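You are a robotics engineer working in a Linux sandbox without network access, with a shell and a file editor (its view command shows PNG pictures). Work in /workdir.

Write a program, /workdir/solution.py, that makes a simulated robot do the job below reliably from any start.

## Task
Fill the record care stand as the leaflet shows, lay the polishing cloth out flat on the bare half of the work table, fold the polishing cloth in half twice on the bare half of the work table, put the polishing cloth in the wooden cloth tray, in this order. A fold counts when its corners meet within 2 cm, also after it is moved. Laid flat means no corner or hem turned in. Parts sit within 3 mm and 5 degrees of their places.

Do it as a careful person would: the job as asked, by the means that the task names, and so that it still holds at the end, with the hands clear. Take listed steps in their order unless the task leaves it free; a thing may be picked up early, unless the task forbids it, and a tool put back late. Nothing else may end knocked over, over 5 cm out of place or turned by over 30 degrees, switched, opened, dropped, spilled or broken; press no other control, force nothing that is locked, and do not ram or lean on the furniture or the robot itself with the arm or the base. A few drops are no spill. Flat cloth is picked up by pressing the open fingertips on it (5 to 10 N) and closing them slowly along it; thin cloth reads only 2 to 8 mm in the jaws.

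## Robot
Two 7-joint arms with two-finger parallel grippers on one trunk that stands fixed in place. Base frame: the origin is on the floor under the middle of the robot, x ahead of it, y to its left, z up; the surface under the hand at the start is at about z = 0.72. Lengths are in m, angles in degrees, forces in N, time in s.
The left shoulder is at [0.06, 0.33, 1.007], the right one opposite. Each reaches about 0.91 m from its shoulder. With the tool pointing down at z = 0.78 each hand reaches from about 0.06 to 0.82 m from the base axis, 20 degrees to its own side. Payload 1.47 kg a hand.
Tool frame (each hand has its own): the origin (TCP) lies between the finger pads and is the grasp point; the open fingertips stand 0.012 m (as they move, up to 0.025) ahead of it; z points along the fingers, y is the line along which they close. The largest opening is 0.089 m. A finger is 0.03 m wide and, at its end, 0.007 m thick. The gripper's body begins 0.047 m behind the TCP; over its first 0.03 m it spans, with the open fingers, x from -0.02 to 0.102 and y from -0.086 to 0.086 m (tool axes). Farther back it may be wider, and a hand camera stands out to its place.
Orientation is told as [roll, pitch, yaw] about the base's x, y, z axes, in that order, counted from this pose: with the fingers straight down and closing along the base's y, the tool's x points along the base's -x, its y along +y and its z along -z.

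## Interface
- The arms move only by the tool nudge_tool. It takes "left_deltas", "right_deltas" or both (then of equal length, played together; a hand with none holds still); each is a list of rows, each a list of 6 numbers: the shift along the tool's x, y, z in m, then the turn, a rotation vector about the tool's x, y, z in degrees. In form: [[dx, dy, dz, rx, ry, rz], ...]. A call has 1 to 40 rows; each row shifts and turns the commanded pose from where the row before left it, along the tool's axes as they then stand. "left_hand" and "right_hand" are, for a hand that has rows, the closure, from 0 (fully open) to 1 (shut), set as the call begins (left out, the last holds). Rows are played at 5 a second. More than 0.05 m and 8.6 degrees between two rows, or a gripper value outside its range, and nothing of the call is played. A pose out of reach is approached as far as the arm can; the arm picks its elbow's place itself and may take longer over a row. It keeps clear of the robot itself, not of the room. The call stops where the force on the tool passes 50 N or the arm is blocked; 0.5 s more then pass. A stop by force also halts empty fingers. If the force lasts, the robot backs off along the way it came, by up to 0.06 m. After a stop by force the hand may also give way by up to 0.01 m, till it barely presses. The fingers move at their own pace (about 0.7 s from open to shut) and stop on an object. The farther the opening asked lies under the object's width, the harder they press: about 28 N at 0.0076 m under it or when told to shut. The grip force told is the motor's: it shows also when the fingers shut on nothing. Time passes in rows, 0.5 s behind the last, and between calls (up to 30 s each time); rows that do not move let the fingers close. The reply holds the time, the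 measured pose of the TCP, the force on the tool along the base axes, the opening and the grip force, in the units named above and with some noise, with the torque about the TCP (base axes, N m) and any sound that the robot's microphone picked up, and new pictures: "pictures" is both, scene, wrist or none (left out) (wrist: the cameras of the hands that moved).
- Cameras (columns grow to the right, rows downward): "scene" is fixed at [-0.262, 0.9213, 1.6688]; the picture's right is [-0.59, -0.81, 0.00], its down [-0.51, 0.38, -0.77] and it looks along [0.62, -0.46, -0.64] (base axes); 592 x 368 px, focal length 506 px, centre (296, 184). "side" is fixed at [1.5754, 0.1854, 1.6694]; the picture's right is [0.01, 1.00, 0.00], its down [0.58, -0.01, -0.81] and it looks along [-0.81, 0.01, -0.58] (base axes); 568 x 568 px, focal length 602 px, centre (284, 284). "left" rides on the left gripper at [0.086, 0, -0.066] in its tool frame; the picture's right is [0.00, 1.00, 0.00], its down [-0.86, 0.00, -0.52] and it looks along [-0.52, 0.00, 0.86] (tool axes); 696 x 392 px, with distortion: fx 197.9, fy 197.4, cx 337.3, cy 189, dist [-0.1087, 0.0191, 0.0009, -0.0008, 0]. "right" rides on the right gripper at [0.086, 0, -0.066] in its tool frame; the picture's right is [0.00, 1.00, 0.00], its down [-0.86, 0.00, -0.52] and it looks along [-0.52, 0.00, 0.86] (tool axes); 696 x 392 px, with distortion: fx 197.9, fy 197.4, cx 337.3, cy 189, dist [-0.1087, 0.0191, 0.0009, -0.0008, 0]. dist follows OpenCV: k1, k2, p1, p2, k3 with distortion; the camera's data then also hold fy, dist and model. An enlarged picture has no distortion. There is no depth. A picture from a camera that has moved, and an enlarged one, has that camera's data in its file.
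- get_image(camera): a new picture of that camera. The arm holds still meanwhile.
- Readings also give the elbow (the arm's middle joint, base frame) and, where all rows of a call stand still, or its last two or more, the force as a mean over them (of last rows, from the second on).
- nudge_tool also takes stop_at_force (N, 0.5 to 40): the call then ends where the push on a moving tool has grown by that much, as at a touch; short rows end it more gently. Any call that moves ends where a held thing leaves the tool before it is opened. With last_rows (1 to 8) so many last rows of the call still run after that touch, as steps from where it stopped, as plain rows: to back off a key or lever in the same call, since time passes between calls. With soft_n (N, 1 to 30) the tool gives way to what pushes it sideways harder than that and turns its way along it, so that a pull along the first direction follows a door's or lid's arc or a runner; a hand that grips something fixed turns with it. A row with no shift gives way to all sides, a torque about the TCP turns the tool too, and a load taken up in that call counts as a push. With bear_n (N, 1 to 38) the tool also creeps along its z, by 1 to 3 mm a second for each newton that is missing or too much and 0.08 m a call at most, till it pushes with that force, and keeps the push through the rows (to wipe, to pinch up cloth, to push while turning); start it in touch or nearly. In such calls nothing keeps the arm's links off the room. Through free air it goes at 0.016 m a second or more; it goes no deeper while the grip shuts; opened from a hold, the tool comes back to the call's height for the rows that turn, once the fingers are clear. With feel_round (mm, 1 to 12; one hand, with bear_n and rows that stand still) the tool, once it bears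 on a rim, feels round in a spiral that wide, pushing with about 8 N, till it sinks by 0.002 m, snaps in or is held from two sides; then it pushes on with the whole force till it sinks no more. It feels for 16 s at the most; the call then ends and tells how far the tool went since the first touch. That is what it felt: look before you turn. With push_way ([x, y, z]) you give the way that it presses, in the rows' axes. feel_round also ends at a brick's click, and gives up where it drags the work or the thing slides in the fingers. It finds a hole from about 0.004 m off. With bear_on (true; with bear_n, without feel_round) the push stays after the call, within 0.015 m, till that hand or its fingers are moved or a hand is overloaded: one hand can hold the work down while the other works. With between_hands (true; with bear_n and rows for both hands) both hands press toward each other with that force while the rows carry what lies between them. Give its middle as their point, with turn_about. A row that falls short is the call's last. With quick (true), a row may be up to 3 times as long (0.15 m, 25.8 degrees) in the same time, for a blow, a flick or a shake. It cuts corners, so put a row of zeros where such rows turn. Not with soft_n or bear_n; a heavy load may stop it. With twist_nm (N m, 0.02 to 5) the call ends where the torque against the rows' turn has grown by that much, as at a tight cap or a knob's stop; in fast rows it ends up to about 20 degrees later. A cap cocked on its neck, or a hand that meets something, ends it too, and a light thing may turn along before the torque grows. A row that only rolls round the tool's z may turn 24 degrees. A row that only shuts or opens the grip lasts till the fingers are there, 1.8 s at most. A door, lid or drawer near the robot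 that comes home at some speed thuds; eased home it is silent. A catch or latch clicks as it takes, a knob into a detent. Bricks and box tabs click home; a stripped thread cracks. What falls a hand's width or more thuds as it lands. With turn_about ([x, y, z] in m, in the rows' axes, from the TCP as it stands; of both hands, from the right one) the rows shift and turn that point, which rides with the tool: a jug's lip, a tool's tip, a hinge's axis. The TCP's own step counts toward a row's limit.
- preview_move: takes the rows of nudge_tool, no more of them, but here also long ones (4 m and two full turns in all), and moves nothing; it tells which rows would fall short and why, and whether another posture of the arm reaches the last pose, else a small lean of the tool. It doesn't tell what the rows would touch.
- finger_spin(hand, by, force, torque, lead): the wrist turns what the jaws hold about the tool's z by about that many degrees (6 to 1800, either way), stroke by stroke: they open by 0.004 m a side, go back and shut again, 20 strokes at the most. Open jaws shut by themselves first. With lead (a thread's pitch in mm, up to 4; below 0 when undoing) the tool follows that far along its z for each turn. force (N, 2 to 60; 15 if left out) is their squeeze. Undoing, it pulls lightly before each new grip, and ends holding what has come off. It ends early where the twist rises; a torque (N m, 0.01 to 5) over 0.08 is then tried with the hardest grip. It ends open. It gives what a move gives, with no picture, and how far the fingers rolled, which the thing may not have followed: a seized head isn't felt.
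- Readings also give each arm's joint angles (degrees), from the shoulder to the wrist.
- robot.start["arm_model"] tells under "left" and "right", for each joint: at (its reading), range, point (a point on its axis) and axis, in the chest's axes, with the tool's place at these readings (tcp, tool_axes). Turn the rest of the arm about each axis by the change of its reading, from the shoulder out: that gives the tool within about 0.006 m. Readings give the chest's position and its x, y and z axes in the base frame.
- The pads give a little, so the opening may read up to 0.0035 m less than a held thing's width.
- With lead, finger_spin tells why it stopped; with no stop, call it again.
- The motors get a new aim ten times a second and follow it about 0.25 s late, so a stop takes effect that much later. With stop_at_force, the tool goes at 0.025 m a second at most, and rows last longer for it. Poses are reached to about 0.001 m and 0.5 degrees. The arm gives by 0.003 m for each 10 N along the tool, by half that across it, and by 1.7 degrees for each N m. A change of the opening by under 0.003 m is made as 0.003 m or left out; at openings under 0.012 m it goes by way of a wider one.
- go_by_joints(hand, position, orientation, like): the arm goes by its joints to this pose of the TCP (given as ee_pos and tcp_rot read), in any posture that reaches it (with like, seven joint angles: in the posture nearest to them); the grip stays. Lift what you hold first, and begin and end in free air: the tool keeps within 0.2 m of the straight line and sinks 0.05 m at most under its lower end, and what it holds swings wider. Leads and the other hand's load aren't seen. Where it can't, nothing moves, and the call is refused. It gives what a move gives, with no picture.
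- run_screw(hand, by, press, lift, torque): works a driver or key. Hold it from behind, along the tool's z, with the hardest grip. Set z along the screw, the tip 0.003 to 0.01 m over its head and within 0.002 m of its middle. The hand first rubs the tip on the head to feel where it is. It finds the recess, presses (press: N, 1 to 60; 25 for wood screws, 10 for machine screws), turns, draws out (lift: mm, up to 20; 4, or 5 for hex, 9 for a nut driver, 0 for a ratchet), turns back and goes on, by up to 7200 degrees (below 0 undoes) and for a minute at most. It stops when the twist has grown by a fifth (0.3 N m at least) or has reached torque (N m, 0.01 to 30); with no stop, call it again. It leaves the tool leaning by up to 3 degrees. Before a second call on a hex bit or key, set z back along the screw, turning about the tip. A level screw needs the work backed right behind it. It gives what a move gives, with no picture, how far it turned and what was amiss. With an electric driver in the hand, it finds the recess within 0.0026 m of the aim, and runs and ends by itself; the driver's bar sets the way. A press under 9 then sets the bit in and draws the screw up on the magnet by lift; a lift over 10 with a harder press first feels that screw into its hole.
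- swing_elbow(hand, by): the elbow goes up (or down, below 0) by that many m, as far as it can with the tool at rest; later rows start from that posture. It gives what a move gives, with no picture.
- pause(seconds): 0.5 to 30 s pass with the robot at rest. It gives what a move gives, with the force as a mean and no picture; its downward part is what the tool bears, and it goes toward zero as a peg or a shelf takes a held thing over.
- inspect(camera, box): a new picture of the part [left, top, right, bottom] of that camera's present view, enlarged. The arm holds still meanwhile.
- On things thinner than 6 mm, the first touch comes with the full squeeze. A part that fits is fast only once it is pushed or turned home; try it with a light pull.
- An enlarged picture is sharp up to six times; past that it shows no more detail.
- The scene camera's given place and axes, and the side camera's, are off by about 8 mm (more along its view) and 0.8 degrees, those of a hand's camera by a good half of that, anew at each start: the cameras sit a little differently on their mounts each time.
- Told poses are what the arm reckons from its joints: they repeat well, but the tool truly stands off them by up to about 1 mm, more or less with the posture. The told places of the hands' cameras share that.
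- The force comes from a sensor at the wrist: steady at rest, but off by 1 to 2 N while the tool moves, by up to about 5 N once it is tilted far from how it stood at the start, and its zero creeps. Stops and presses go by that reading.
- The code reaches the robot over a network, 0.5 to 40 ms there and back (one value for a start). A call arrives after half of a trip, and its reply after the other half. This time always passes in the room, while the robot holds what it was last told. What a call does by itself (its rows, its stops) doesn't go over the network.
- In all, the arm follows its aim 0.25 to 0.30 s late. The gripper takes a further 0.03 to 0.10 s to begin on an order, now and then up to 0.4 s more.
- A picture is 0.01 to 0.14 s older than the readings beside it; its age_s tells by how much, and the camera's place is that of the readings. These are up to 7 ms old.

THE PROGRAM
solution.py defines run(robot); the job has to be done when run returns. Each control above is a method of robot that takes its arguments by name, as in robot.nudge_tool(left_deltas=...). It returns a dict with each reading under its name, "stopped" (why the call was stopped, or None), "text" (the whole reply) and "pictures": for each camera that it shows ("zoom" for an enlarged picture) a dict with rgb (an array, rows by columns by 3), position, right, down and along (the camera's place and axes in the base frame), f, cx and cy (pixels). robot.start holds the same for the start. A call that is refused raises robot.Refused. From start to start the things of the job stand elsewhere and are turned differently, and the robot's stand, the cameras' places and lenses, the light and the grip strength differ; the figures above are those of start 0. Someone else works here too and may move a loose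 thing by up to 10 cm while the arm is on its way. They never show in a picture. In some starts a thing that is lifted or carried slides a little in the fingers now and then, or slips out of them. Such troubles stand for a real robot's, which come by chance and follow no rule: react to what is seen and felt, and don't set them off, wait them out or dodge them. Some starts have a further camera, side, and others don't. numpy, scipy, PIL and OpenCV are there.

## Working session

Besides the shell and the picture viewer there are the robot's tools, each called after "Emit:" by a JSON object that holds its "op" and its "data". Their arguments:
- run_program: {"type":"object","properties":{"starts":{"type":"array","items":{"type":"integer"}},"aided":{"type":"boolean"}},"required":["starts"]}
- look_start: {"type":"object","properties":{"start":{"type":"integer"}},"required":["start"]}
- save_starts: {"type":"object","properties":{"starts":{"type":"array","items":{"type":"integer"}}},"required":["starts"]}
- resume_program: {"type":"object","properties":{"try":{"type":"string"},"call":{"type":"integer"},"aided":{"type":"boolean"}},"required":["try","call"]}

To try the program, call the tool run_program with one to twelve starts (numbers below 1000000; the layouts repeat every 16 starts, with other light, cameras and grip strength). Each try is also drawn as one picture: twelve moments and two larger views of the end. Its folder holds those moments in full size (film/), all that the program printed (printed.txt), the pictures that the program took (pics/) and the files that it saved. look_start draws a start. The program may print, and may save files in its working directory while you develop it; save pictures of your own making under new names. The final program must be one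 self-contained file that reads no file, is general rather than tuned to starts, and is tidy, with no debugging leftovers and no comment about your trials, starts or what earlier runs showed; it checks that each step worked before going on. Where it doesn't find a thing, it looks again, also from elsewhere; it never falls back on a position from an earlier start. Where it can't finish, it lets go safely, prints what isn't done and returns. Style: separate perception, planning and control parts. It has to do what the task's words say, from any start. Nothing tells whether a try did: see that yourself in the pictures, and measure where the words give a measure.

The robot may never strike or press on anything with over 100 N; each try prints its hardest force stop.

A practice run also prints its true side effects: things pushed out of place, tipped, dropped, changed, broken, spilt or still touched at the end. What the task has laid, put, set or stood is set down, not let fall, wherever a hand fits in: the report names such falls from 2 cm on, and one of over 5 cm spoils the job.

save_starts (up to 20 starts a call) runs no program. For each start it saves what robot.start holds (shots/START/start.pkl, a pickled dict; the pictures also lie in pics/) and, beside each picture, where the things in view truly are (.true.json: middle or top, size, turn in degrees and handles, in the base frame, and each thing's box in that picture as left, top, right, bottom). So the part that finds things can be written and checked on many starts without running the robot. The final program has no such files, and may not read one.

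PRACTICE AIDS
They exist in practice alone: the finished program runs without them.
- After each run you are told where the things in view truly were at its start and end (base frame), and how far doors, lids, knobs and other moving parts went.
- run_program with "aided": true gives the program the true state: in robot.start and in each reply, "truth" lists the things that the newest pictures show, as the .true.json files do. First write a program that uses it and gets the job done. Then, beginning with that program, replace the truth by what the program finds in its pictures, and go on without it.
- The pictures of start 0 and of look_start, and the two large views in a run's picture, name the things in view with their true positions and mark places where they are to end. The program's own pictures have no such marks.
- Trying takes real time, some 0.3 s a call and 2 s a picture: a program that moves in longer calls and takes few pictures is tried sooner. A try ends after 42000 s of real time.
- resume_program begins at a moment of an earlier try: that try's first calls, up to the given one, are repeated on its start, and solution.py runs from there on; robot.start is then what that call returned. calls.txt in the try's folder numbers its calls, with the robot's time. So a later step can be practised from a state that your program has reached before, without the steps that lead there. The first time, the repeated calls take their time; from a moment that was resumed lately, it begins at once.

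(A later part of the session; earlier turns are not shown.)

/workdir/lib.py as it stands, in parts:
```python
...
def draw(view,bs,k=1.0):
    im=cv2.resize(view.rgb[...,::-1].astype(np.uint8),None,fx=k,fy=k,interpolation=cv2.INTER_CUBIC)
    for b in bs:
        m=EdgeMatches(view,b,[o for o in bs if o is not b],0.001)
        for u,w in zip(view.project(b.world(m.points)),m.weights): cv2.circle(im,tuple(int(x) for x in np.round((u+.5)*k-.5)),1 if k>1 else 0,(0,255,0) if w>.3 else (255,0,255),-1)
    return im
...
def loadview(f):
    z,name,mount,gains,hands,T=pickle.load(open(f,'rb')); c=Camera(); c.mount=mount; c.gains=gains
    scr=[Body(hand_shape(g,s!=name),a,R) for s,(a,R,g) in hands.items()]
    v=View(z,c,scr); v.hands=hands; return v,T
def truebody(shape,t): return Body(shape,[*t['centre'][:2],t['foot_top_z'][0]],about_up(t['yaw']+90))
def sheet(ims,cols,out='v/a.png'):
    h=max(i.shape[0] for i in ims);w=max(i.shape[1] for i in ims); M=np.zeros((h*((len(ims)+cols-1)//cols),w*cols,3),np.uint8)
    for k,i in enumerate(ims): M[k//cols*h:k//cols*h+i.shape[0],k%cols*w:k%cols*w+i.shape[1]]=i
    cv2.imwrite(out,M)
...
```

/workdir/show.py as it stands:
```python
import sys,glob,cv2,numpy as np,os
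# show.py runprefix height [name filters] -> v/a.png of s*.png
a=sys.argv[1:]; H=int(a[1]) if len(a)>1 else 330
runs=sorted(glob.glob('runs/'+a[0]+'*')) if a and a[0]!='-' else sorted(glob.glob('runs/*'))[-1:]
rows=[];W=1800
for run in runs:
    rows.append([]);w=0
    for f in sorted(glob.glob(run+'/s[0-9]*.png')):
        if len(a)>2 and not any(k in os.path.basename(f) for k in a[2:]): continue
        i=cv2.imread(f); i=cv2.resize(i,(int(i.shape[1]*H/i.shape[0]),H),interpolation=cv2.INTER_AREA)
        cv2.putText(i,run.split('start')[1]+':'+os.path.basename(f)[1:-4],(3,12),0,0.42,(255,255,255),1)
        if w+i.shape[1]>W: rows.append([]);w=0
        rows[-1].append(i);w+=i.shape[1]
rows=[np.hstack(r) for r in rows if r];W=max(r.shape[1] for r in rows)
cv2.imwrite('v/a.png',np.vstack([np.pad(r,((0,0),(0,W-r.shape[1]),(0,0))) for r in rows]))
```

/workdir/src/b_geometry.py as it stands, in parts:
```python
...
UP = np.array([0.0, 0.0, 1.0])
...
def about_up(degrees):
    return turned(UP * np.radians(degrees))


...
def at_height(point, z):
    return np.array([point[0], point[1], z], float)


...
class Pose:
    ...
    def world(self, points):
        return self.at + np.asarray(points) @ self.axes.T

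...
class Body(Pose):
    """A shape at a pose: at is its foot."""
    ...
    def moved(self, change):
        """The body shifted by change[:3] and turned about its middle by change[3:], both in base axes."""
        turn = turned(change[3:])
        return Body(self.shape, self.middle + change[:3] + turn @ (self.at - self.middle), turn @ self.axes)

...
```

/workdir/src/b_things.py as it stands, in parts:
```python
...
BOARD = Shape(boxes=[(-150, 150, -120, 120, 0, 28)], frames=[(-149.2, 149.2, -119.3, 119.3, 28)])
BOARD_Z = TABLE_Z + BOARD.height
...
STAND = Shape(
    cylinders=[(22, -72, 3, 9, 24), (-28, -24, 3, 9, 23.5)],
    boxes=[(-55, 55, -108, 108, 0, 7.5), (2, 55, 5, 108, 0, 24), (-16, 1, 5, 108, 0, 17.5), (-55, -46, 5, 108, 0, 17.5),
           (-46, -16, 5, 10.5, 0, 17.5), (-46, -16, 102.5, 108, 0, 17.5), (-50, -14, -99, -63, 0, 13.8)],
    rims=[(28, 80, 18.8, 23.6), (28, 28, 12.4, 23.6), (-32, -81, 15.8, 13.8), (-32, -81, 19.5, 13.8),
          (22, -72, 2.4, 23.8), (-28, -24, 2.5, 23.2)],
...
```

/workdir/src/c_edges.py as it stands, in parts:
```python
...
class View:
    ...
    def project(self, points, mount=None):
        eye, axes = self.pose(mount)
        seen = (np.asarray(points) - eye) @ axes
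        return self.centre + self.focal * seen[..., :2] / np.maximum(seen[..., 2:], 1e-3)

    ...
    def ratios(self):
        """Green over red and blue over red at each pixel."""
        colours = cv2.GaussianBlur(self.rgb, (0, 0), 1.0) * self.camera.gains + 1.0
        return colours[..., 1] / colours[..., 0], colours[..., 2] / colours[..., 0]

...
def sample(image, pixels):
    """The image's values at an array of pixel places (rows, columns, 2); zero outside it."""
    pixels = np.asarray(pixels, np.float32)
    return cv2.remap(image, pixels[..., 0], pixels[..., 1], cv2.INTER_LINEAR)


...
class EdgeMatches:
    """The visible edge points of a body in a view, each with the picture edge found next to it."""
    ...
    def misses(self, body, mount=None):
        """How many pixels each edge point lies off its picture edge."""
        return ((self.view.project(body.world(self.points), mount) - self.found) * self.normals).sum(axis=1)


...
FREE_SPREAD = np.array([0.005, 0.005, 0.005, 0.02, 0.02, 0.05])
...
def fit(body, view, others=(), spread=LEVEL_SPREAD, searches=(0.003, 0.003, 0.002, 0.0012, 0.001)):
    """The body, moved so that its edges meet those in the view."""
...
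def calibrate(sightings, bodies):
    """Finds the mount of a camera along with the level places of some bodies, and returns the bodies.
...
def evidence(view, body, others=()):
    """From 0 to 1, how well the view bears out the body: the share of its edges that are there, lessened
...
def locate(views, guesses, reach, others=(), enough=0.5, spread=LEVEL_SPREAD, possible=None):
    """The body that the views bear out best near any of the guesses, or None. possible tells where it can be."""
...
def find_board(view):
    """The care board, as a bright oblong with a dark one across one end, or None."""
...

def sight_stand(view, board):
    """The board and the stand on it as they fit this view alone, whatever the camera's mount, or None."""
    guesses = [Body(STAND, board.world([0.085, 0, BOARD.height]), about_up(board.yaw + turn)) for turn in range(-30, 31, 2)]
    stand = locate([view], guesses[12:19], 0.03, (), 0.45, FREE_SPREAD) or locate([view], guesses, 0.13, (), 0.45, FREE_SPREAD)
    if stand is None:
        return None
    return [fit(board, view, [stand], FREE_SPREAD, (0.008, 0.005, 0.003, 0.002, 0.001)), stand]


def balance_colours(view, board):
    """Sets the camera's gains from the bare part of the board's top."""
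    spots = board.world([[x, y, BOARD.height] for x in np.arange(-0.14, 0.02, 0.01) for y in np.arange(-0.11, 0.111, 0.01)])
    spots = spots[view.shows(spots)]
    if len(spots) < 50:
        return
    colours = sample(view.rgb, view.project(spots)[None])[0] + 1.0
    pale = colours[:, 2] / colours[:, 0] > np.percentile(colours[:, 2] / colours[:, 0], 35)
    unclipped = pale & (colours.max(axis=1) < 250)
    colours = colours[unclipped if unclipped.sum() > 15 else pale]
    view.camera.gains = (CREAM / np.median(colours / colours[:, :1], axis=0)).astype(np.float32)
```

Emit:
{"op": "run_program", "data": {"starts": [8,17,46,57], "aided": true}}

```text
start 8: the program ran to its end; ended at 62 s after 29 calls; force stops 0; side effects: rc cloth is still touched; picture: runs/028_start8/film.png
truly, at the start (base frame, m): record wash bottle middle [0.53, 0.565, 0.8], turned -90.0 degrees; stylus fluid vial middle [0.45, 0.385, 0.78], turned -90.0 degrees; record weight middle [0.525, 0.48, 0.766], turned -90.0 degrees; single adaptor middle [0.448, 0.446, 0.754], turned -90.0 degrees; velvet record brush middle [0.447, 0.546, 0.763], turned -86.0 degrees; bubble level middle [0.52, 0.395, 0.757], turned -90.0 degrees; polishing cloth middle [0.554, 0.185, 0.742], its own corners [[0.574, 0.163, 0.721], [0.636, 0.118, 0.725], [0.55, 0.224, 0.721], [0.448, 0.206, 0.721]], 21% lying open; bare half of the work table top [0.65, 0.41, 0.72], turned -90.0 degrees; tray top [0.509, -0.18, 0.725], turned -92.0 degrees; wooden cloth tray middle [0.509, -0.18, 0.731], turned -92.0 degrees; cream care board middle [0.565, 0.48, 0.734], turned -90.0 degrees
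truly, at the end (base frame, m): record wash bottle middle [0.53, 0.565, 0.8], turned -90.0 degrees; stylus fluid vial middle [0.45, 0.385, 0.78], turned -90.0 degrees; record weight middle [0.525, 0.48, 0.766], turned -90.0 degrees; single adaptor middle [0.448, 0.446, 0.754], turned -90.0 degrees; velvet record brush middle [0.447, 0.546, 0.763], turned -86.0 degrees; bubble level middle [0.52, 0.395, 0.757], turned -90.0 degrees; polishing cloth middle [0.548, -0.018, 0.745], its own corners [[0.563, -0.098, 0.731], [0.597, -0.095, 0.751], [0.523, 0.005, 0.721], [0.408, 0.117, 0.721]], 33% lying open; bare half of the work table top [0.65, 0.41, 0.72], turned -90.0 degrees; tray top [0.509, -0.18, 0.725], turned -92.0 degrees; wooden cloth tray middle [0.509, -0.18, 0.731], turned -92.0 degrees; pin badge middle [0.748, -0.259, 0.727], turned -97.0 degrees; badge tray middle [0.72, -0.31, 0.732], turned -90.0 degrees; pin badge middle [0.747, -0.31, 0.727], turned -96.0 degrees; badge die slide middle [0.909, -0.09, 0.742], slid to 0.0 (shut 0.0, open 0.1); pin badge middle [0.748, -0.361, 0.727], turned -82.0 degrees; badge press plunger middle [0.92, -0.09, 0.857], slid to -0.0 (shut 0.0, open 0.031)
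truly, parts that move: badge die slide slides from 0 (shut) to 100 (open) mm: 0 at the start, 0 to 0 on the way, 0 at the end; badge press plunger slides from 0 (shut) to 31 (open) mm: -0 at the start, -0 to -0 on the way, -0 at the end

start 17: the program ran to its end; ended at 35 s after 20 calls; force stops 0; side effects: none; picture: runs/028_start17/film.png
truly, at the start (base frame, m): record wash bottle middle [0.63, 0.465, 0.8], turned -90.0 degrees; stylus fluid vial middle [0.55, 0.285, 0.78], turned -90.0 degrees; record weight middle [0.625, 0.38, 0.766], turned -90.0 degrees; single adaptor middle [0.548, 0.346, 0.754], turned -90.0 degrees; velvet record brush middle [0.547, 0.446, 0.763], turned -86.0 degrees; bubble level middle [0.62, 0.295, 0.757], turned -90.0 degrees; polishing cloth middle [0.654, 0.084, 0.742], its own corners [[0.674, 0.063, 0.721], [0.736, 0.018, 0.725], [0.65, 0.124, 0.721], [0.548, 0.106, 0.721]], 21% lying open; bare half of the work table top [0.75, 0.31, 0.72], turned -90.0 degrees; tray top [0.616, -0.298, 0.725], turned -94.0 degrees; wooden cloth tray middle [0.616, -0.298, 0.731], turned -94.0 degrees; cream care board middle [0.665, 0.38, 0.734], turned -90.0 degrees
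truly, at the end (base frame, m): record wash bottle middle [0.63, 0.465, 0.8], turned -90.0 degrees; stylus fluid vial middle [0.55, 0.285, 0.78], turned -90.0 degrees; record weight middle [0.625, 0.38, 0.766], turned -90.0 degrees; single adaptor middle [0.548, 0.346, 0.754], turned -90.0 degrees; velvet record brush middle [0.547, 0.446, 0.763], turned -86.0 degrees; bubble level middle [0.62, 0.295, 0.757], turned -90.0 degrees; polishing cloth middle [0.654, 0.084, 0.742], its own corners [[0.674, 0.063, 0.721], [0.736, 0.018, 0.725], [0.65, 0.124, 0.721], [0.548, 0.106, 0.721]], 21% lying open; bare half of the work table top [0.75, 0.31, 0.72], turned -90.0 degrees; tray top [0.616, -0.298, 0.725], turned -94.0 degrees; wooden cloth tray middle [0.616, -0.298, 0.731], turned -94.0 degrees
side: pose.shifted(UP * 0.035) for side, pose in pinches.items()}, 0.1, dict.fromkeys(sides, opening))
                       ^^^^^^^^^^^^
AttributeError: 'NoneType' object has no attribute 'shifted'

start 46: the program ran to its end; ended at 38 s after 20 calls; force stops 0; side effects: none; picture: runs/028_start46/film.png
truly, at the start (base frame, m): record wash bottle middle [0.48, 0.615, 0.8], turned -90.0 degrees; stylus fluid vial middle [0.4, 0.435, 0.78], turned -90.0 degrees; record weight middle [0.475, 0.53, 0.766], turned -90.0 degrees; single adaptor middle [0.398, 0.496, 0.754], turned -90.0 degrees; velvet record brush middle [0.397, 0.596, 0.763], turned -86.0 degrees; bubble level middle [0.47, 0.445, 0.757], turned -90.0 degrees; polishing cloth middle [0.504, 0.235, 0.742], its own corners [[0.524, 0.213, 0.721], [0.586, 0.168, 0.725], [0.5, 0.274, 0.721], [0.398, 0.256, 0.721]], 21% lying open; bare half of the work table top [0.6, 0.46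, 0.72], turned -90.0 degrees; tray top [0.468, -0.133, 0.725], turned -97.0 degrees; wooden cloth tray middle [0.468, -0.133, 0.731], turned -97.0 degrees; cream care board middle [0.515, 0.53, 0.734], turned -90.0 degrees; record care stand middle [0.6, 0.53, 0.76], turned -90.0 degrees; badge press plunger middle [0.87, -0.04, 0.857], slid to -0.0 (shut 0.0, open 0.031)
truly, at the end (base frame, m): record wash bottle middle [0.48, 0.615, 0.8], turned -90.0 degrees; stylus fluid vial middle [0.4, 0.435, 0.78], turned -90.0 degrees; record weight middle [0.475, 0.53, 0.766], turned -90.0 degrees; single adaptor middle [0.398, 0.496, 0.754], turned -90.0 degrees; velvet record brush middle [0.397, 0.596, 0.763], turned -86.0 degrees; bubble level middle [0.47, 0.445, 0.757], turned -90.0 degrees; polishing cloth middle [0.504, 0.235, 0.742], its own corners [[0.524, 0.213, 0.721], [0.586, 0.168, 0.725], [0.5, 0.274, 0.721], [0.398, 0.256, 0.721]], 21% lying open; bare half of the work table top [0.6, 0.46, 0.72], turned -90.0 degrees; tray top [0.468, -0.133, 0.725], turned -97.0 degrees; cream care board middle [0.515, 0.53, 0.734], turned -90.0 degrees; record care stand middle [0.6, 0.53, 0.76], turned -90.0 degrees; wooden cloth tray middle [0.468, -0.133, 0.731], turned -97.0 degrees
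truly, parts that move: badge press plunger slides from 0 (shut) to 31 (open) mm: -0 at the start, -0 to -0 on the way, -0 at the end
side: pose.shifted(UP * 0.035) for side, pose in pinches.items()}, 0.1, dict.fromkeys(sides, opening))
                       ^^^^^^^^^^^^
AttributeError: 'NoneType' object has no attribute 'shifted'

start 57: the program ran to its end; ended at 68 s after 29 calls; force stops 0; side effects: rc cloth is still touched; picture: runs/028_start57/film.png
truly, at the start (base frame, m): record wash bottle middle [0.53, 0.465, 0.8], turned -90.0 degrees; stylus fluid vial middle [0.45, 0.285, 0.78], turned -90.0 degrees; record weight middle [0.525, 0.38, 0.766], turned -90.0 degrees; single adaptor middle [0.448, 0.346, 0.754], turned -90.0 degrees; velvet record brush middle [0.447, 0.446, 0.763], turned -86.0 degrees; bubble level middle [0.52, 0.295, 0.757], turned -90.0 degrees; polishing cloth middle [0.554, 0.084, 0.742], its own corners [[0.574, 0.063, 0.721], [0.636, 0.018, 0.725], [0.55, 0.124, 0.721], [0.448, 0.106, 0.721]], 21% lying open; bare half of the work table top [0.65, 0.31, 0.72], turned -90.0 degrees; tray top [0.507, -0.275, 0.725], turned -88.0 degrees; cream care board middle [0.565, 0.38, 0.734], turned -90.0 degrees; record care stand middle [0.65, 0.38, 0.76], turned -90.0 degrees; wooden cloth tray middle [0.507, -0.275, 0.731], turned -88.0 degrees
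truly, at the end (base frame, m): record wash bottle middle [0.53, 0.465, 0.8], turned -90.0 degrees; stylus fluid vial middle [0.45, 0.285, 0.78], turned -90.0 degrees; record weight middle [0.525, 0.38, 0.766], turned -90.0 degrees; single adaptor middle [0.448, 0.346, 0.754], turned -90.0 degrees; velvet record brush middle [0.447, 0.446, 0.763], turned -86.0 degrees; bubble level middle [0.52, 0.295, 0.757], turned -90.0 degrees; polishing cloth middle [0.547, -0.118, 0.746], its own corners [[0.586, -0.185, 0.742], [0.591, -0.18, 0.75], [0.516, -0.082, 0.721], [0.381, -0.034, 0.722]], 35% lying open; bare half of the work table top [0.65, 0.31, 0.72], turned -90.0 degrees; tray top [0.507, -0.275, 0.725], turned -88.0 degrees; wooden cloth tray middle [0.507, -0.275, 0.731], turned -88.0 degrees; pin badge middle [0.748, -0.36, 0.727], turned -97.0 degrees; badge tray middle [0.72, -0.41, 0.732], turned -90.0 degrees; pin badge middle [0.747, -0.41, 0.727], turned -96.0 degrees; badge die slide middle [0.909, -0.19, 0.742], slid to 0.0 (shut 0.0, open 0.1); pin badge middle [0.747, -0.461, 0.727], turned -82.0 degrees; badge press plunger middle [0.92, -0.19, 0.857], slid to -0.0 (shut 0.0, open 0.031)
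truly, parts that move: badge die slide slides from 0 (shut) to 100 (open) mm: 0 at the start, 0 to 0 on the way, 0 at the end; badge press plunger slides from 0 (shut) to 31 (open) mm: -0 at the start, -0 to -0 on the way, -0 at the end
```

```bash
cd /workdir && for s in 8 17 46 57; do echo "== $s"; sed -n '/mount/,$p' runs/028_start$s/log.txt | grep -v "look\|File\|\^\^\|^    " | sed -e "s/array(//g; s/'[a-z]*_hand': [0-9.]*//" -e 's/  */ /g' | cut -c1-200 | grep -v "nudge.* l \[" ; done; python show.py 028 290 heap kite
```

```text
== 8
 24.5 mount [ 0. 4.9 1.2 -1.4 3.8 1.2] stand [-1.1 -0.8 0. ] 0.01 []
 30.2 bench [-192.6 -329.6 0. ] -0.03 w 0.419 tray ([ 3.1, 1.4, -11. ]), -1.1124725991220572)
 34.8 [([79.1, 52.4, 0. ]), 66), ([165.9, 90.6, 0. ]), 76), ([130.8, 83.5, 0. ]), 85), ([264.5, -32.3, 0. ]), 92), ([264.2, 71.4, 0. ]), 111), ([194.2, 114.4, 0. ]), 123), ([85.9, 17. , 0. ]), 136)] 0
 34.8 TRUE [[204, 14, 1], [266, -31, 5], [180, 75, 1], [78, 57, 1]] open 0.21 top 73 sides [133.1 76.7 136.6 103.6]
 34.8 TRUE [[204, 14, 1], [266, -31, 5], [180, 75, 1], [78, 57, 1]] open 0.21 top 73 sides [133.1 76.7 136.6 103.6]
 42.3 #21 nudge 18 {} r [601.5 146. 779.9] [ 0. 2.3 -131. ] gap 50.0 g0 F[ 0.4 0.1 -0.2] 
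 44.0 #22 nudge 6 r [600.4 145.2 749.9] [ 0.2 1.8 -130.9] gap 50.0 g1 F[ 0.4 -0.1 0.5] 
 45.0 #23 nudge 2 {'bear_n': 7} r [601. 145.8 747.1] [ 0.1 1.9 -130.9] gap 50.0 g1 F[-0.1 -0.2 2.7] 
 47.1 #24 nudge 2 {, 'bear_n': 7} r [601.4 147.8 750.1] [ 0.1 2.4 -130.6] gap 5.6 g18 F[-0.2 0.7 7.5] 
 51.7 #25 nudge 20 r [ 420.1 147.7 1159. ] [ -0.4 6.8 -130.8] gap 5.2 g17 F[ 0.2 -0.2 -0.2] 
 51.7 None
 51.7 TRUE corners [[411, 120, 1096], [432, 136, 1123], [421, 142, 1014], [384, 189, 866]] open 0.12 top 1.164 sides [241.6 37.8 109.7 159.6]
 51.7 TRUE [[41, -29, 376], [62, -13, 403], [51, -7, 294], [14, 40, 146]] open 0.12 top 444 sides [241.6 37.8 109.7 159.6]
 59.1 #27 nudge 34 r [588. -80.8 788.6] [ -0.3 -0.3 -130.9] gap 5.2 g18 F[ 0.2 0. -0.3] 
 59.1 None
 62.2 [([ 269.2, -248.3, 0. ]), 43, 54), ([ 192.3, -290.3, 0. ]), 68, 65), ([ 39.2, -33.9, 0. ]), 94, 265), ([136.3, -12.5, 0. ]), 139, 232)] 0.3583136094674556
 62.2 TRUE [[193, -247, 11], [227, -244, 31], [153, -144, 1], [38, -32, 1]] open 0.33 top 74 sides [265.2 39.6 128. 160.5]
 62.2 done real 453
== 17
 20.9 mount [-0.6 0.8 11.9 8.2 10.1 -6.1] stand [1.6 2.4 0. ] 0.44 []
 26.5 bench [-195. -338. 0.] 0.62 w 0.431 tray ([ 6.2, 7.2, -11. ]), 0.5097141570738586)
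 30.9 [([79.7, 61.6, 0. ]), 61), ([164. , 94.1, 0. ]), 71), ([265.4, -25.2, 0. ]), 91), ([133.8, 88.7, 0. ]), 93), ([267.5, 73.4, 0. ]), 110), ([194. , 118.8, 0. ]), 126), ([87. , 22.5, 0. ]), 139)] 0
 30.9 TRUE [[202, 18, 1], [264, -28, 5], [179, 79, 1], [77, 62, 1]] open 0.21 top 73 sides [133.1 76.7 136.6 103.6]
 30.9 TRUE [[202, 18, 1], [264, -28, 5], [179, 79, 1], [77, 62, 1]] open 0.21 top 73 sides [133.1 76.7 136.6 103.6]
 34.7 Traceback (most recent call last):
AttributeError: 'NoneType' object has no attribute 'shifted'

 34.7 done real 106
== 46
 24.6 mount [ 10.5 10.5 -2.9 23. -29.1 -12.8] stand [-5.1 2.4 0. ] 0.08 []
 30.4 bench [-194.7 -334.1 0. ] 0.17 w 0.426 tray ([ 3.2, -9. , -11. ]), -1.1468373061853896)
 34.9 [([80.2, 57.2, 0. ]), 72), ([165.9, 93.6, 0. ]), 73), ([125.4, 86.3, 0. ]), 79), ([262.5, -28. , 0. ]), 90), ([264.2, 76.1, 0. ]), 109), ([205.7, 117.5, 0. ]), 129), ([86.2, 19. , 0. ]), 132)] 0
 34.9 TRUE [[205, 14, 1], [267, -31, 5], [181, 75, 1], [79, 58, 1]] open 0.21 top 73 sides [133.1 76.7 136.6 103.6]
 34.9 TRUE [[205, 14, 1], [267, -31, 5], [181, 75, 1], [79, 58, 1]] open 0.21 top 73 sides [133.1 76.7 136.6 103.6]
 38.3 Traceback (most recent call last):
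AttributeError: 'NoneType' object has no attribute 'shifted'

 38.3 done real 113
== 57
 26.0 mount [ 5.9 0.6 -2.7 4.2 6. -1.4] stand [-0. 0.5 0. ] 0.12 []
 31.7 bench [-195.7 -325.5 0. ] 0.13 w 0.410 tray ([ 3.8, 4.1, -11. ]), 2.3074118370590497)
 36.3 [([80.7, 49.4, 0. ]), 63), ([166.4, 82.8, 0. ]), 76), ([133.9, 77.8, 0. ]), 90), ([265.8, -36.5, 0. ]), 94), ([266.4, 63.6, 0. ]), 109), ([193.8, 109.2, 0. ]), 122), ([87.6, 11.5, 0. ]), 139)] 0
 36.3 TRUE [[205, 8, 1], [266, -37, 5], [181, 69, 1], [79, 52, 1]] open 0.21 top 73 sides [133.1 76.7 136.6 103.6]
 36.3 TRUE [[205, 8, 1], [266, -37, 5], [181, 69, 1], [79, 52, 1]] open 0.21 top 73 sides [133.1 76.7 136.6 103.6]
 43.6 #21 nudge 16 {} r [593. 50.7 774.9] [ 0.3 0.1 -127.2] gap 66.0 g0 F[-0.4 -0.3 -0.2] 
 45.4 #22 nudge 6 r [591.5 51.8 746.7] [ -0.3 0.2 -127.2] gap 66.0 g0 F[-0.4 0. 0.1] 
 46.3 #23 nudge 2 {'bear_n': 7} r [592.4 52. 743. ] [ -0.4 0.3 -127.2] gap 66.0 g0 F[-0.5 -0.2 2.8] 
 52.1 #24 nudge 2 {, 'bear_n': 7} r [594.6 52.8 747.9] [ -0.1 0.4 -127.2] gap 6.8 g12 F[0.3 0.3 6.8] 
 56.7 #25 nudge 20 r [ 418.4 55.5 1159.4] [ -0.3 -0.4 -127.2] gap 5.3 g28 F[-0.2 0. -0.4] 
 56.7 None
 56.7 TRUE corners [[416, 38, 1111], [419, 46, 1118], [414, 41, 1012], [365, 34, 874]] open 0.09 top 1.182 sides [242.5 11. 106.2 146.6]
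 56.7 TRUE [[46, -16, 391], [49, -8, 398], [44, -13, 292], [-5, -20, 154]] open 0.09 top 462 sides [242.5 11. 106.2 146.6]
 64.1 #27 nudge 34 r [ 591. -171.3 790.7] [ 0.1 0. -127.3] gap 5.3 g28 F[-0.4 0.2 -0.1] 
 64.1 None
 67.5 [([ 278.8, -249.7, 0. ]), 31, 63), ([ 200.8, -284.1, 0. ]), 57, 62), ([ 12.6, -88.6, 0. ]), 94, 250), ([198.2, -47. , 0. ]), 136, 180)] 0.38424556213017746
 67.5 TRUE [[216, -240, 22], [221, -235, 30], [146, -137, 1], [11, -88, 2]] open 0.35 top 94 sides [255.4 10.7 126.8 143.3]
 67.5 done real 517
```

View /workdir/v/a.png

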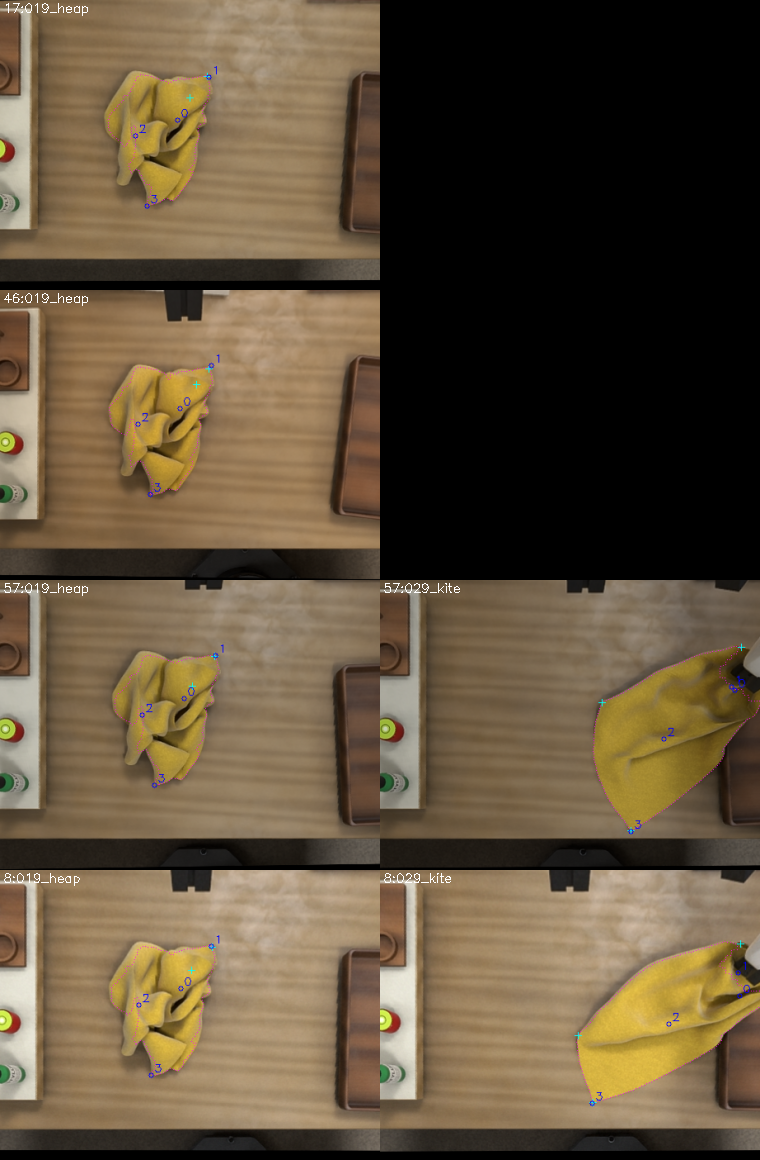

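```bash
cd /workdir; grep -h mount runs/01[23]*/log.txt | cut -c1-110; cat > t.py <<'E'
from lib import *
for run in ('028_start46','028_start17'):
    fs=sorted(glob.glob('runs/%s/v*.pkl'%run))[:6]
    vs=[loadview(f) for f in fs]; T=vs[-1][1]; vs=[v for v,_ in vs]
    cam=vs[-1].camera
    for v in vs: v.camera=cam
    board=find_board(vs[0]); ims=[]
    ts=truebody(STAND,T['record care stand']); tb=truebody(BOARD,T['cream care board'])
    for v in vs[2:]:
        s=sight_stand(v,board)
        if s is None: print('none'); continue
        print([( (x.at-t.at)*1000,round(x.tilt,2),round(x.yaw,2),round(evidence(v,x,[y for y in s if y is not x]),2)) for x,t in zip(s,(tb,ts))])
        ims.append(draw(v,s))
    if '46' in run: sheet(ims,2)
E
python t.py
```

```text
 25.2 mount [ 0.1 -2.4 -5.9  0.5 -1.3 -2.9] stand [0.1 0.5 0. ] 0.06 [array([ 1.1, -0. ,  0.5]), array([1. , 0
 25.2 mount [ 1.7  1.  -2.7 -3.2  1.8  4.3] stand [-0.  -1.5  0. ] -0.37 [array([1. , 0.1, 0.5]), array([-0.2,
 45.8 mount [-4.7  3.4 -3.6 -2.6  0.8  4.7] stand [ 0.6 -0.4  0. ] -0.13 [array([ 1.5, -0.1,  0.5]), array([ 0
 25.3 mount [ 1.4 -4.9  3.2 -1.5  5.7 10.9] stand [ 0.6 -1.   0. ] -0.36 [array([ 1.4, -0. ,  0.5]), array([0.
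 25.0 mount [-1.9  5.7 -2.9  8.   9.1 -1.2] stand [0.1 2.1 0. ] 0.55 [array([-0.2,  1. ,  0.5]), array([ 1.5, 
 24.8 mount [ 1.  -2.1  1.   0.8  0.2 -5.2] stand [-0.2 -0.   0. ] 0.03 [array([ 0.4, -0.2,  0.5]), array([0.2
 24.6 mount [ 1.3  4.8  8.9  6.1 10.9 -1.9] stand [-0.5  1.   0. ] 0.42 [array([-0.8,  0.2,  0.5]), array([ 0.
 24.6 mount [-1.4  3.6 -4.1  2.1  1.   1. ] stand [-0.9 -0.1  0. ] 0.05 [array([-0.2, -0.2,  0.5]), array([ 0.
 25.1 mount [ 0.6  0.5 -1.3  0.9 11.1 -2.8] stand [-0.1 -0.3  0. ] 0.15 [array([-0. , -0.8,  0.5]), array([ 0.
 25.3 mount [-3.3 -0.3  1.7  3.3  8.9  0.4] stand [0.3 0.5 0. ] 0.1 [array([0.3, 0.3, 0.5]), array([0.3, 0.4, 
 20.5 mount [ 1.9  2.6  7.9  1.7  6.  -9. ] stand [-0.9  0.8  0. ] 0.24 [array([-0.9,  0.7,  0.5]), array([-1.
 24.1 mount [ 0.3  5.6  1.1  0.1  3.8 -0.9] stand [-1.2 -0.6  0. ] 0.13 [array([-0.7, -0.7,  0.5]), array([-1.
[(array([ 0.33,  6.05, -7.98]), 0.55, 0.71, 0.89), (array([ 0.12,  7.77, -9.5 ]), 1.55, -0.5, 0.84)]
none
[(array([ 1.87,  2.37, -5.12]), 4.45, -1.05, 0.6), (array([-4.43,  4.82, -0.02]), 1.43, 0.11, 0.52)]
[(array([-0.03,  1.63,  1.26]), 1.67, 0.65, 0.64), (array([-6.39,  4.14, -9.11]), 0.68, 0.54, 0.95)]
[(array([ 0.27, -2.54,  5.15]), 1.85, 0.13, 0.62), (array([-3.18, -2.88,  9.14]), 0.53, 0.03, 0.89)]
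none
[(array([3.11, 3.03, 9.84]), 0.2, -0.09, 1.0), (array([3.82, 3.62, 5.51]), 3.56, -0.47, 0.55)]
[(array([ 1.85, -4.21,  4.92]), 1.69, -0.16, 0.88), (array([ 2.07, -5.98, 10.62]), 0.31, -0.1, 0.97)]
```

View /workdir/v/a.png

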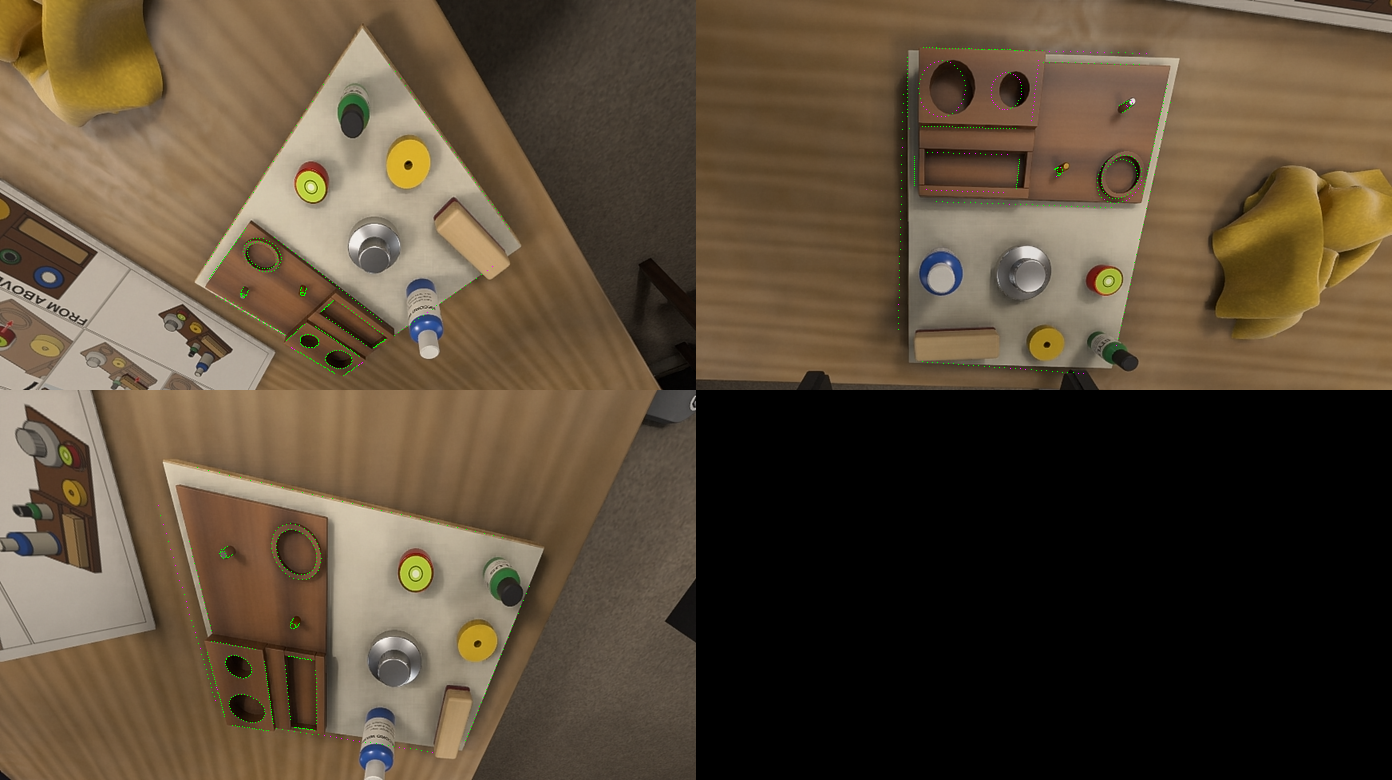

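```bash
cd /workdir && python - <<'E'
s=open('src/c_edges.py').read()
old=s[s.index('def sight_stand('):s.index('def balance_colours(')]
new='''def sight_stand(view, board, others=()):
    """The board and the stand on it as they fit this view alone, whatever the camera's mount, or None."""
    def guesses(turns, rises):
        return [Body(STAND, board.world([0.085, 0, BOARD.height + rise]), about_up(board.yaw + turn)) for turn in turns for rise in rises]

    stand = (locate([view], guesses(range(-4, 5, 2), (-0.012, -0.006, 0, 0.006, 0.012)), 0.03, others, 0.6, FREE_SPREAD)
             or locate([view], guesses(range(-30, 31, 3), (-0.008, 0, 0.008)), 0.13, others, 0.6, FREE_SPREAD))
    if stand is None:
        return None
    board = board.moved(np.r_[UP * (stand.at[2] - BOARD_Z), 0, 0, 0])
    return [fit(board, view, [stand], FREE_SPREAD, (0.008, 0.005, 0.003, 0.002, 0.001)), stand]


def settle_stand(views, board):
    """The board and the stand as several views of one camera show them, or None. Also finds that camera's mount."""
    sightings = [(view, seen) for view in views for seen in [sight_stand(view, board)] if seen]
    if len(sightings) < 2:
        return None
    first = sightings[0][1][1]
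    bodies = calibrate(sightings, [board, Body(STAND, at_height(first.at, BOARD_Z), about_up(first.yaw))])
    for _ in range(2):
        sightings = [(view, [fit(body, view, [other], FREE_SPREAD) for body, other in zip(bodies, bodies[::-1])]) for view in views]
        sightings = [(view, seen) for view, seen in sightings if evidence(view, seen[1]) > 0.6]
        if len(sightings) < 3:
            return None
        bodies = calibrate(sightings, bodies)
    return bodies


'''
s=s.replace(old,new); open('src/c_edges.py','w').write(s)
E
cat > t.py <<'E'
from lib import *
for run in sorted(glob.glob('runs/028*')+glob.glob('runs/01[23]*')):
    fs=sorted(glob.glob('%s/v*.pkl'%run))[:6]
    vs=[loadview(f) for f in fs]; T=vs[-1][1]; vs=[v for v,_ in vs]
    cam=vs[-1].camera
    for v in vs: v.camera=cam
    board=find_board(vs[0]); t0=time.time()
    if 'record care stand' not in T: continue
    ts=truebody(STAND,T['record care stand']); tb=truebody(BOARD,T['cream care board'])
    ok=[sight_stand(v,board) is not None for v in vs[1:]]; t1=time.time()
    r=settle_stand(vs[2:],board)
    print(run[5:],sum(ok),cam.mount*1000,r and [((x.at-t.at)[:2]*1000,round(x.yaw,2)) for x,t in zip(r,(tb,ts))],r and np.array([evidence(v,r[1]) for v in vs[1:]]),'%.1f'%(time.time()-t1))
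E
python t.py | sed 's/array//g'
```

```text
012_start0 4 [-0.16 -4.33 -6.97 -4.4  -0.31  2.86] [(([ 0.35, -0.62]), -0.1), (([ 0.55, -0.57]), -0.14)] [0.74 0.19 0.95 0.98 1.  ] 4.0
012_start10 3 [ 1.15  1.24 -2.41 -3.82  3.96  1.61] [(([-0.44, -0.73]), -0.12), (([-0.37, -0.81]), -0.17)] [0.79 0.01 0.88 0.97 0.98] 4.7
012_start5 3 [ 1.1  -5.26  3.42 -3.82  6.51  8.19] [(([ 0.28, -0.5 ]), -0.1), (([ 0.43, -0.5 ]), -0.09)] [0.93 0.   0.73 0.97 0.98] 4.5
013_start1 4 [-2.55  5.8  -2.84  8.6   9.45  1.35] [(([0.39, 0.66]), 0.5), (([0.32, 1.68]), 0.49)] [0.54 0.87 0.   0.75 0.94] 3.1
013_start11 4 [ 0.88 -2.18  0.9   0.55  0.43 -5.18] [(([-0.1 , -0.37]), 0.13), (([-0.17, -0.04]), 0.04)] [0.84 0.83 0.04 0.79 0.95] 3.2
013_start13 4 [ 1.6   4.95  8.89  6.48 10.16 -1.48] [(([-0.51,  0.15]), 0.35), (([-0.56,  0.91]), 0.37)] [0.71 0.89 0.09 0.74 0.96] 3.3
013_start2 3 [-1.93  3.47 -4.29  1.69  2.64  0.04] [(([-0.7, -0.5]), 0.27), (([-0.64,  0.05]), 0.19)] [0.79 0.84 0.   0.61 0.92] 4.6
013_start4 4 [ 0.67  0.46 -1.35  0.86 10.91 -2.85] [(([ 0.06, -0.89]), 0.15), (([-0.05, -0.35]), 0.15)] [0.69 0.89 0.   0.65 0.96] 3.3
013_start6 4 [-3.3  -0.13  1.75  3.91  8.78  0.7 ] [(([0.36, 0.24]), 0.16), (([0.3 , 0.41]), 0.08)] [0.84 0.94 0.   0.61 0.95] 3.0
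013_start7 3 [ 4.56  2.15  8.59  1.22 -3.11 -5.32] None None 4.8
013_start8 3 [ 0.12  4.8   0.7  -1.53  1.25  3.25] None None 4.6
028_start17 4 [ 0.47  0.77 11.99  8.8   6.02 -3.81] [(([1.73, 1.06]), 0.35), (([1.55, 1.81]), 0.28)] [0.64 0.89 0.02 0.73 0.89] 3.1
028_start46 4 [ -2.02   5.86 -10.18   5.91  -8.42   9.44] [(([-0.93, -0.73]), -0.15), (([-0.84, -0.79]), -0.2)] [0.9  0.89 0.06 0.72 0.91] 3.0
028_start57 4 [ 4.73  0.58 -2.5   3.81  9.71 -2.6 ] [(([0.07, 0.1 ]), 0.29), (([-0.05,  0.8 ]), 0.28)] [0.76 0.91 0.11 0.97 0.96] 3.4
028_start8 3 [-0.04  5.09  0.57 -1.26  4.89 -0.41] None None 4.6
```

```bash
cd /workdir && cat > t.py <<'E'
from lib import *
ims=[]
for run in ('runs/028_start8','runs/013_start4'):
    fs=sorted(glob.glob('%s/v*.pkl'%run))[:7]
    vs=[loadview(f) for f in fs]; T=vs[5][1]; vs=[v for v,_ in vs]
    cam=vs[-1].camera
    ts=truebody(STAND,T['record care stand']); tb=truebody(BOARD,T['cream care board'])
    for v in vs[2:6]:
        v.camera=cam; b=fit(ts,v,(),FREE_SPREAD); m=EdgeMatches(v,b,(),.001)
        print(len(m.points),np.mean(m.weights*(np.abs(m.misses(b))<1)).round(2),round(evidence(v,b),2),[sample(r,v.project(b.world(STAND.spots['walnut']))[None])[0][::12] for r in v.ratios()])
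        ims.append(cv2.resize(draw(v,[b]),None,fx=.65,fy=.65,interpolation=cv2.INTER_AREA))
sheet(ims,4)
E
python t.py | sed 's/array//g; s/, dtype=float32//g'
```

```text
429 0.9 0.9 [([0.7 , 0.74, 0.72, 0.71, 0.68]), ([0.47, 0.56, 0.53, 0.53, 0.44])]
460 0.85 0.08 [([0.82, 0.83, 0.84, 0.78, 0.75]), ([0.67, 0.73, 0.73, 0.64, 0.58])]
446 0.95 0.51 [([0.79, 0.83, 0.78, 0.76, 0.73]), ([0.64, 0.71, 0.64, 0.61, 0.53])]
429 0.98 0.98 [([0.69, 0.72, 0.71, 0.7 , 0.68]), ([0.45, 0.54, 0.51, 0.49, 0.42])]
429 0.89 0.89 [([0.69, 0.72, 0.71, 0.71, 0.68]), ([0.46, 0.54, 0.51, 0.51, 0.43])]
460 0.8 0.02 [([0.81, 0.83, 0.84, 0.77, 0.76]), ([0.66, 0.71, 0.72, 0.63, 0.58])]
446 0.96 0.65 [([0.78, 0.81, 0.77, 0.76, 0.72]), ([0.61, 0.68, 0.62, 0.6 , 0.51])]
429 0.97 0.97 [([0.68, 0.71, 0.7 , 0.68, 0.67]), ([0.43, 0.52, 0.49, 0.46, 0.4 ])]
```

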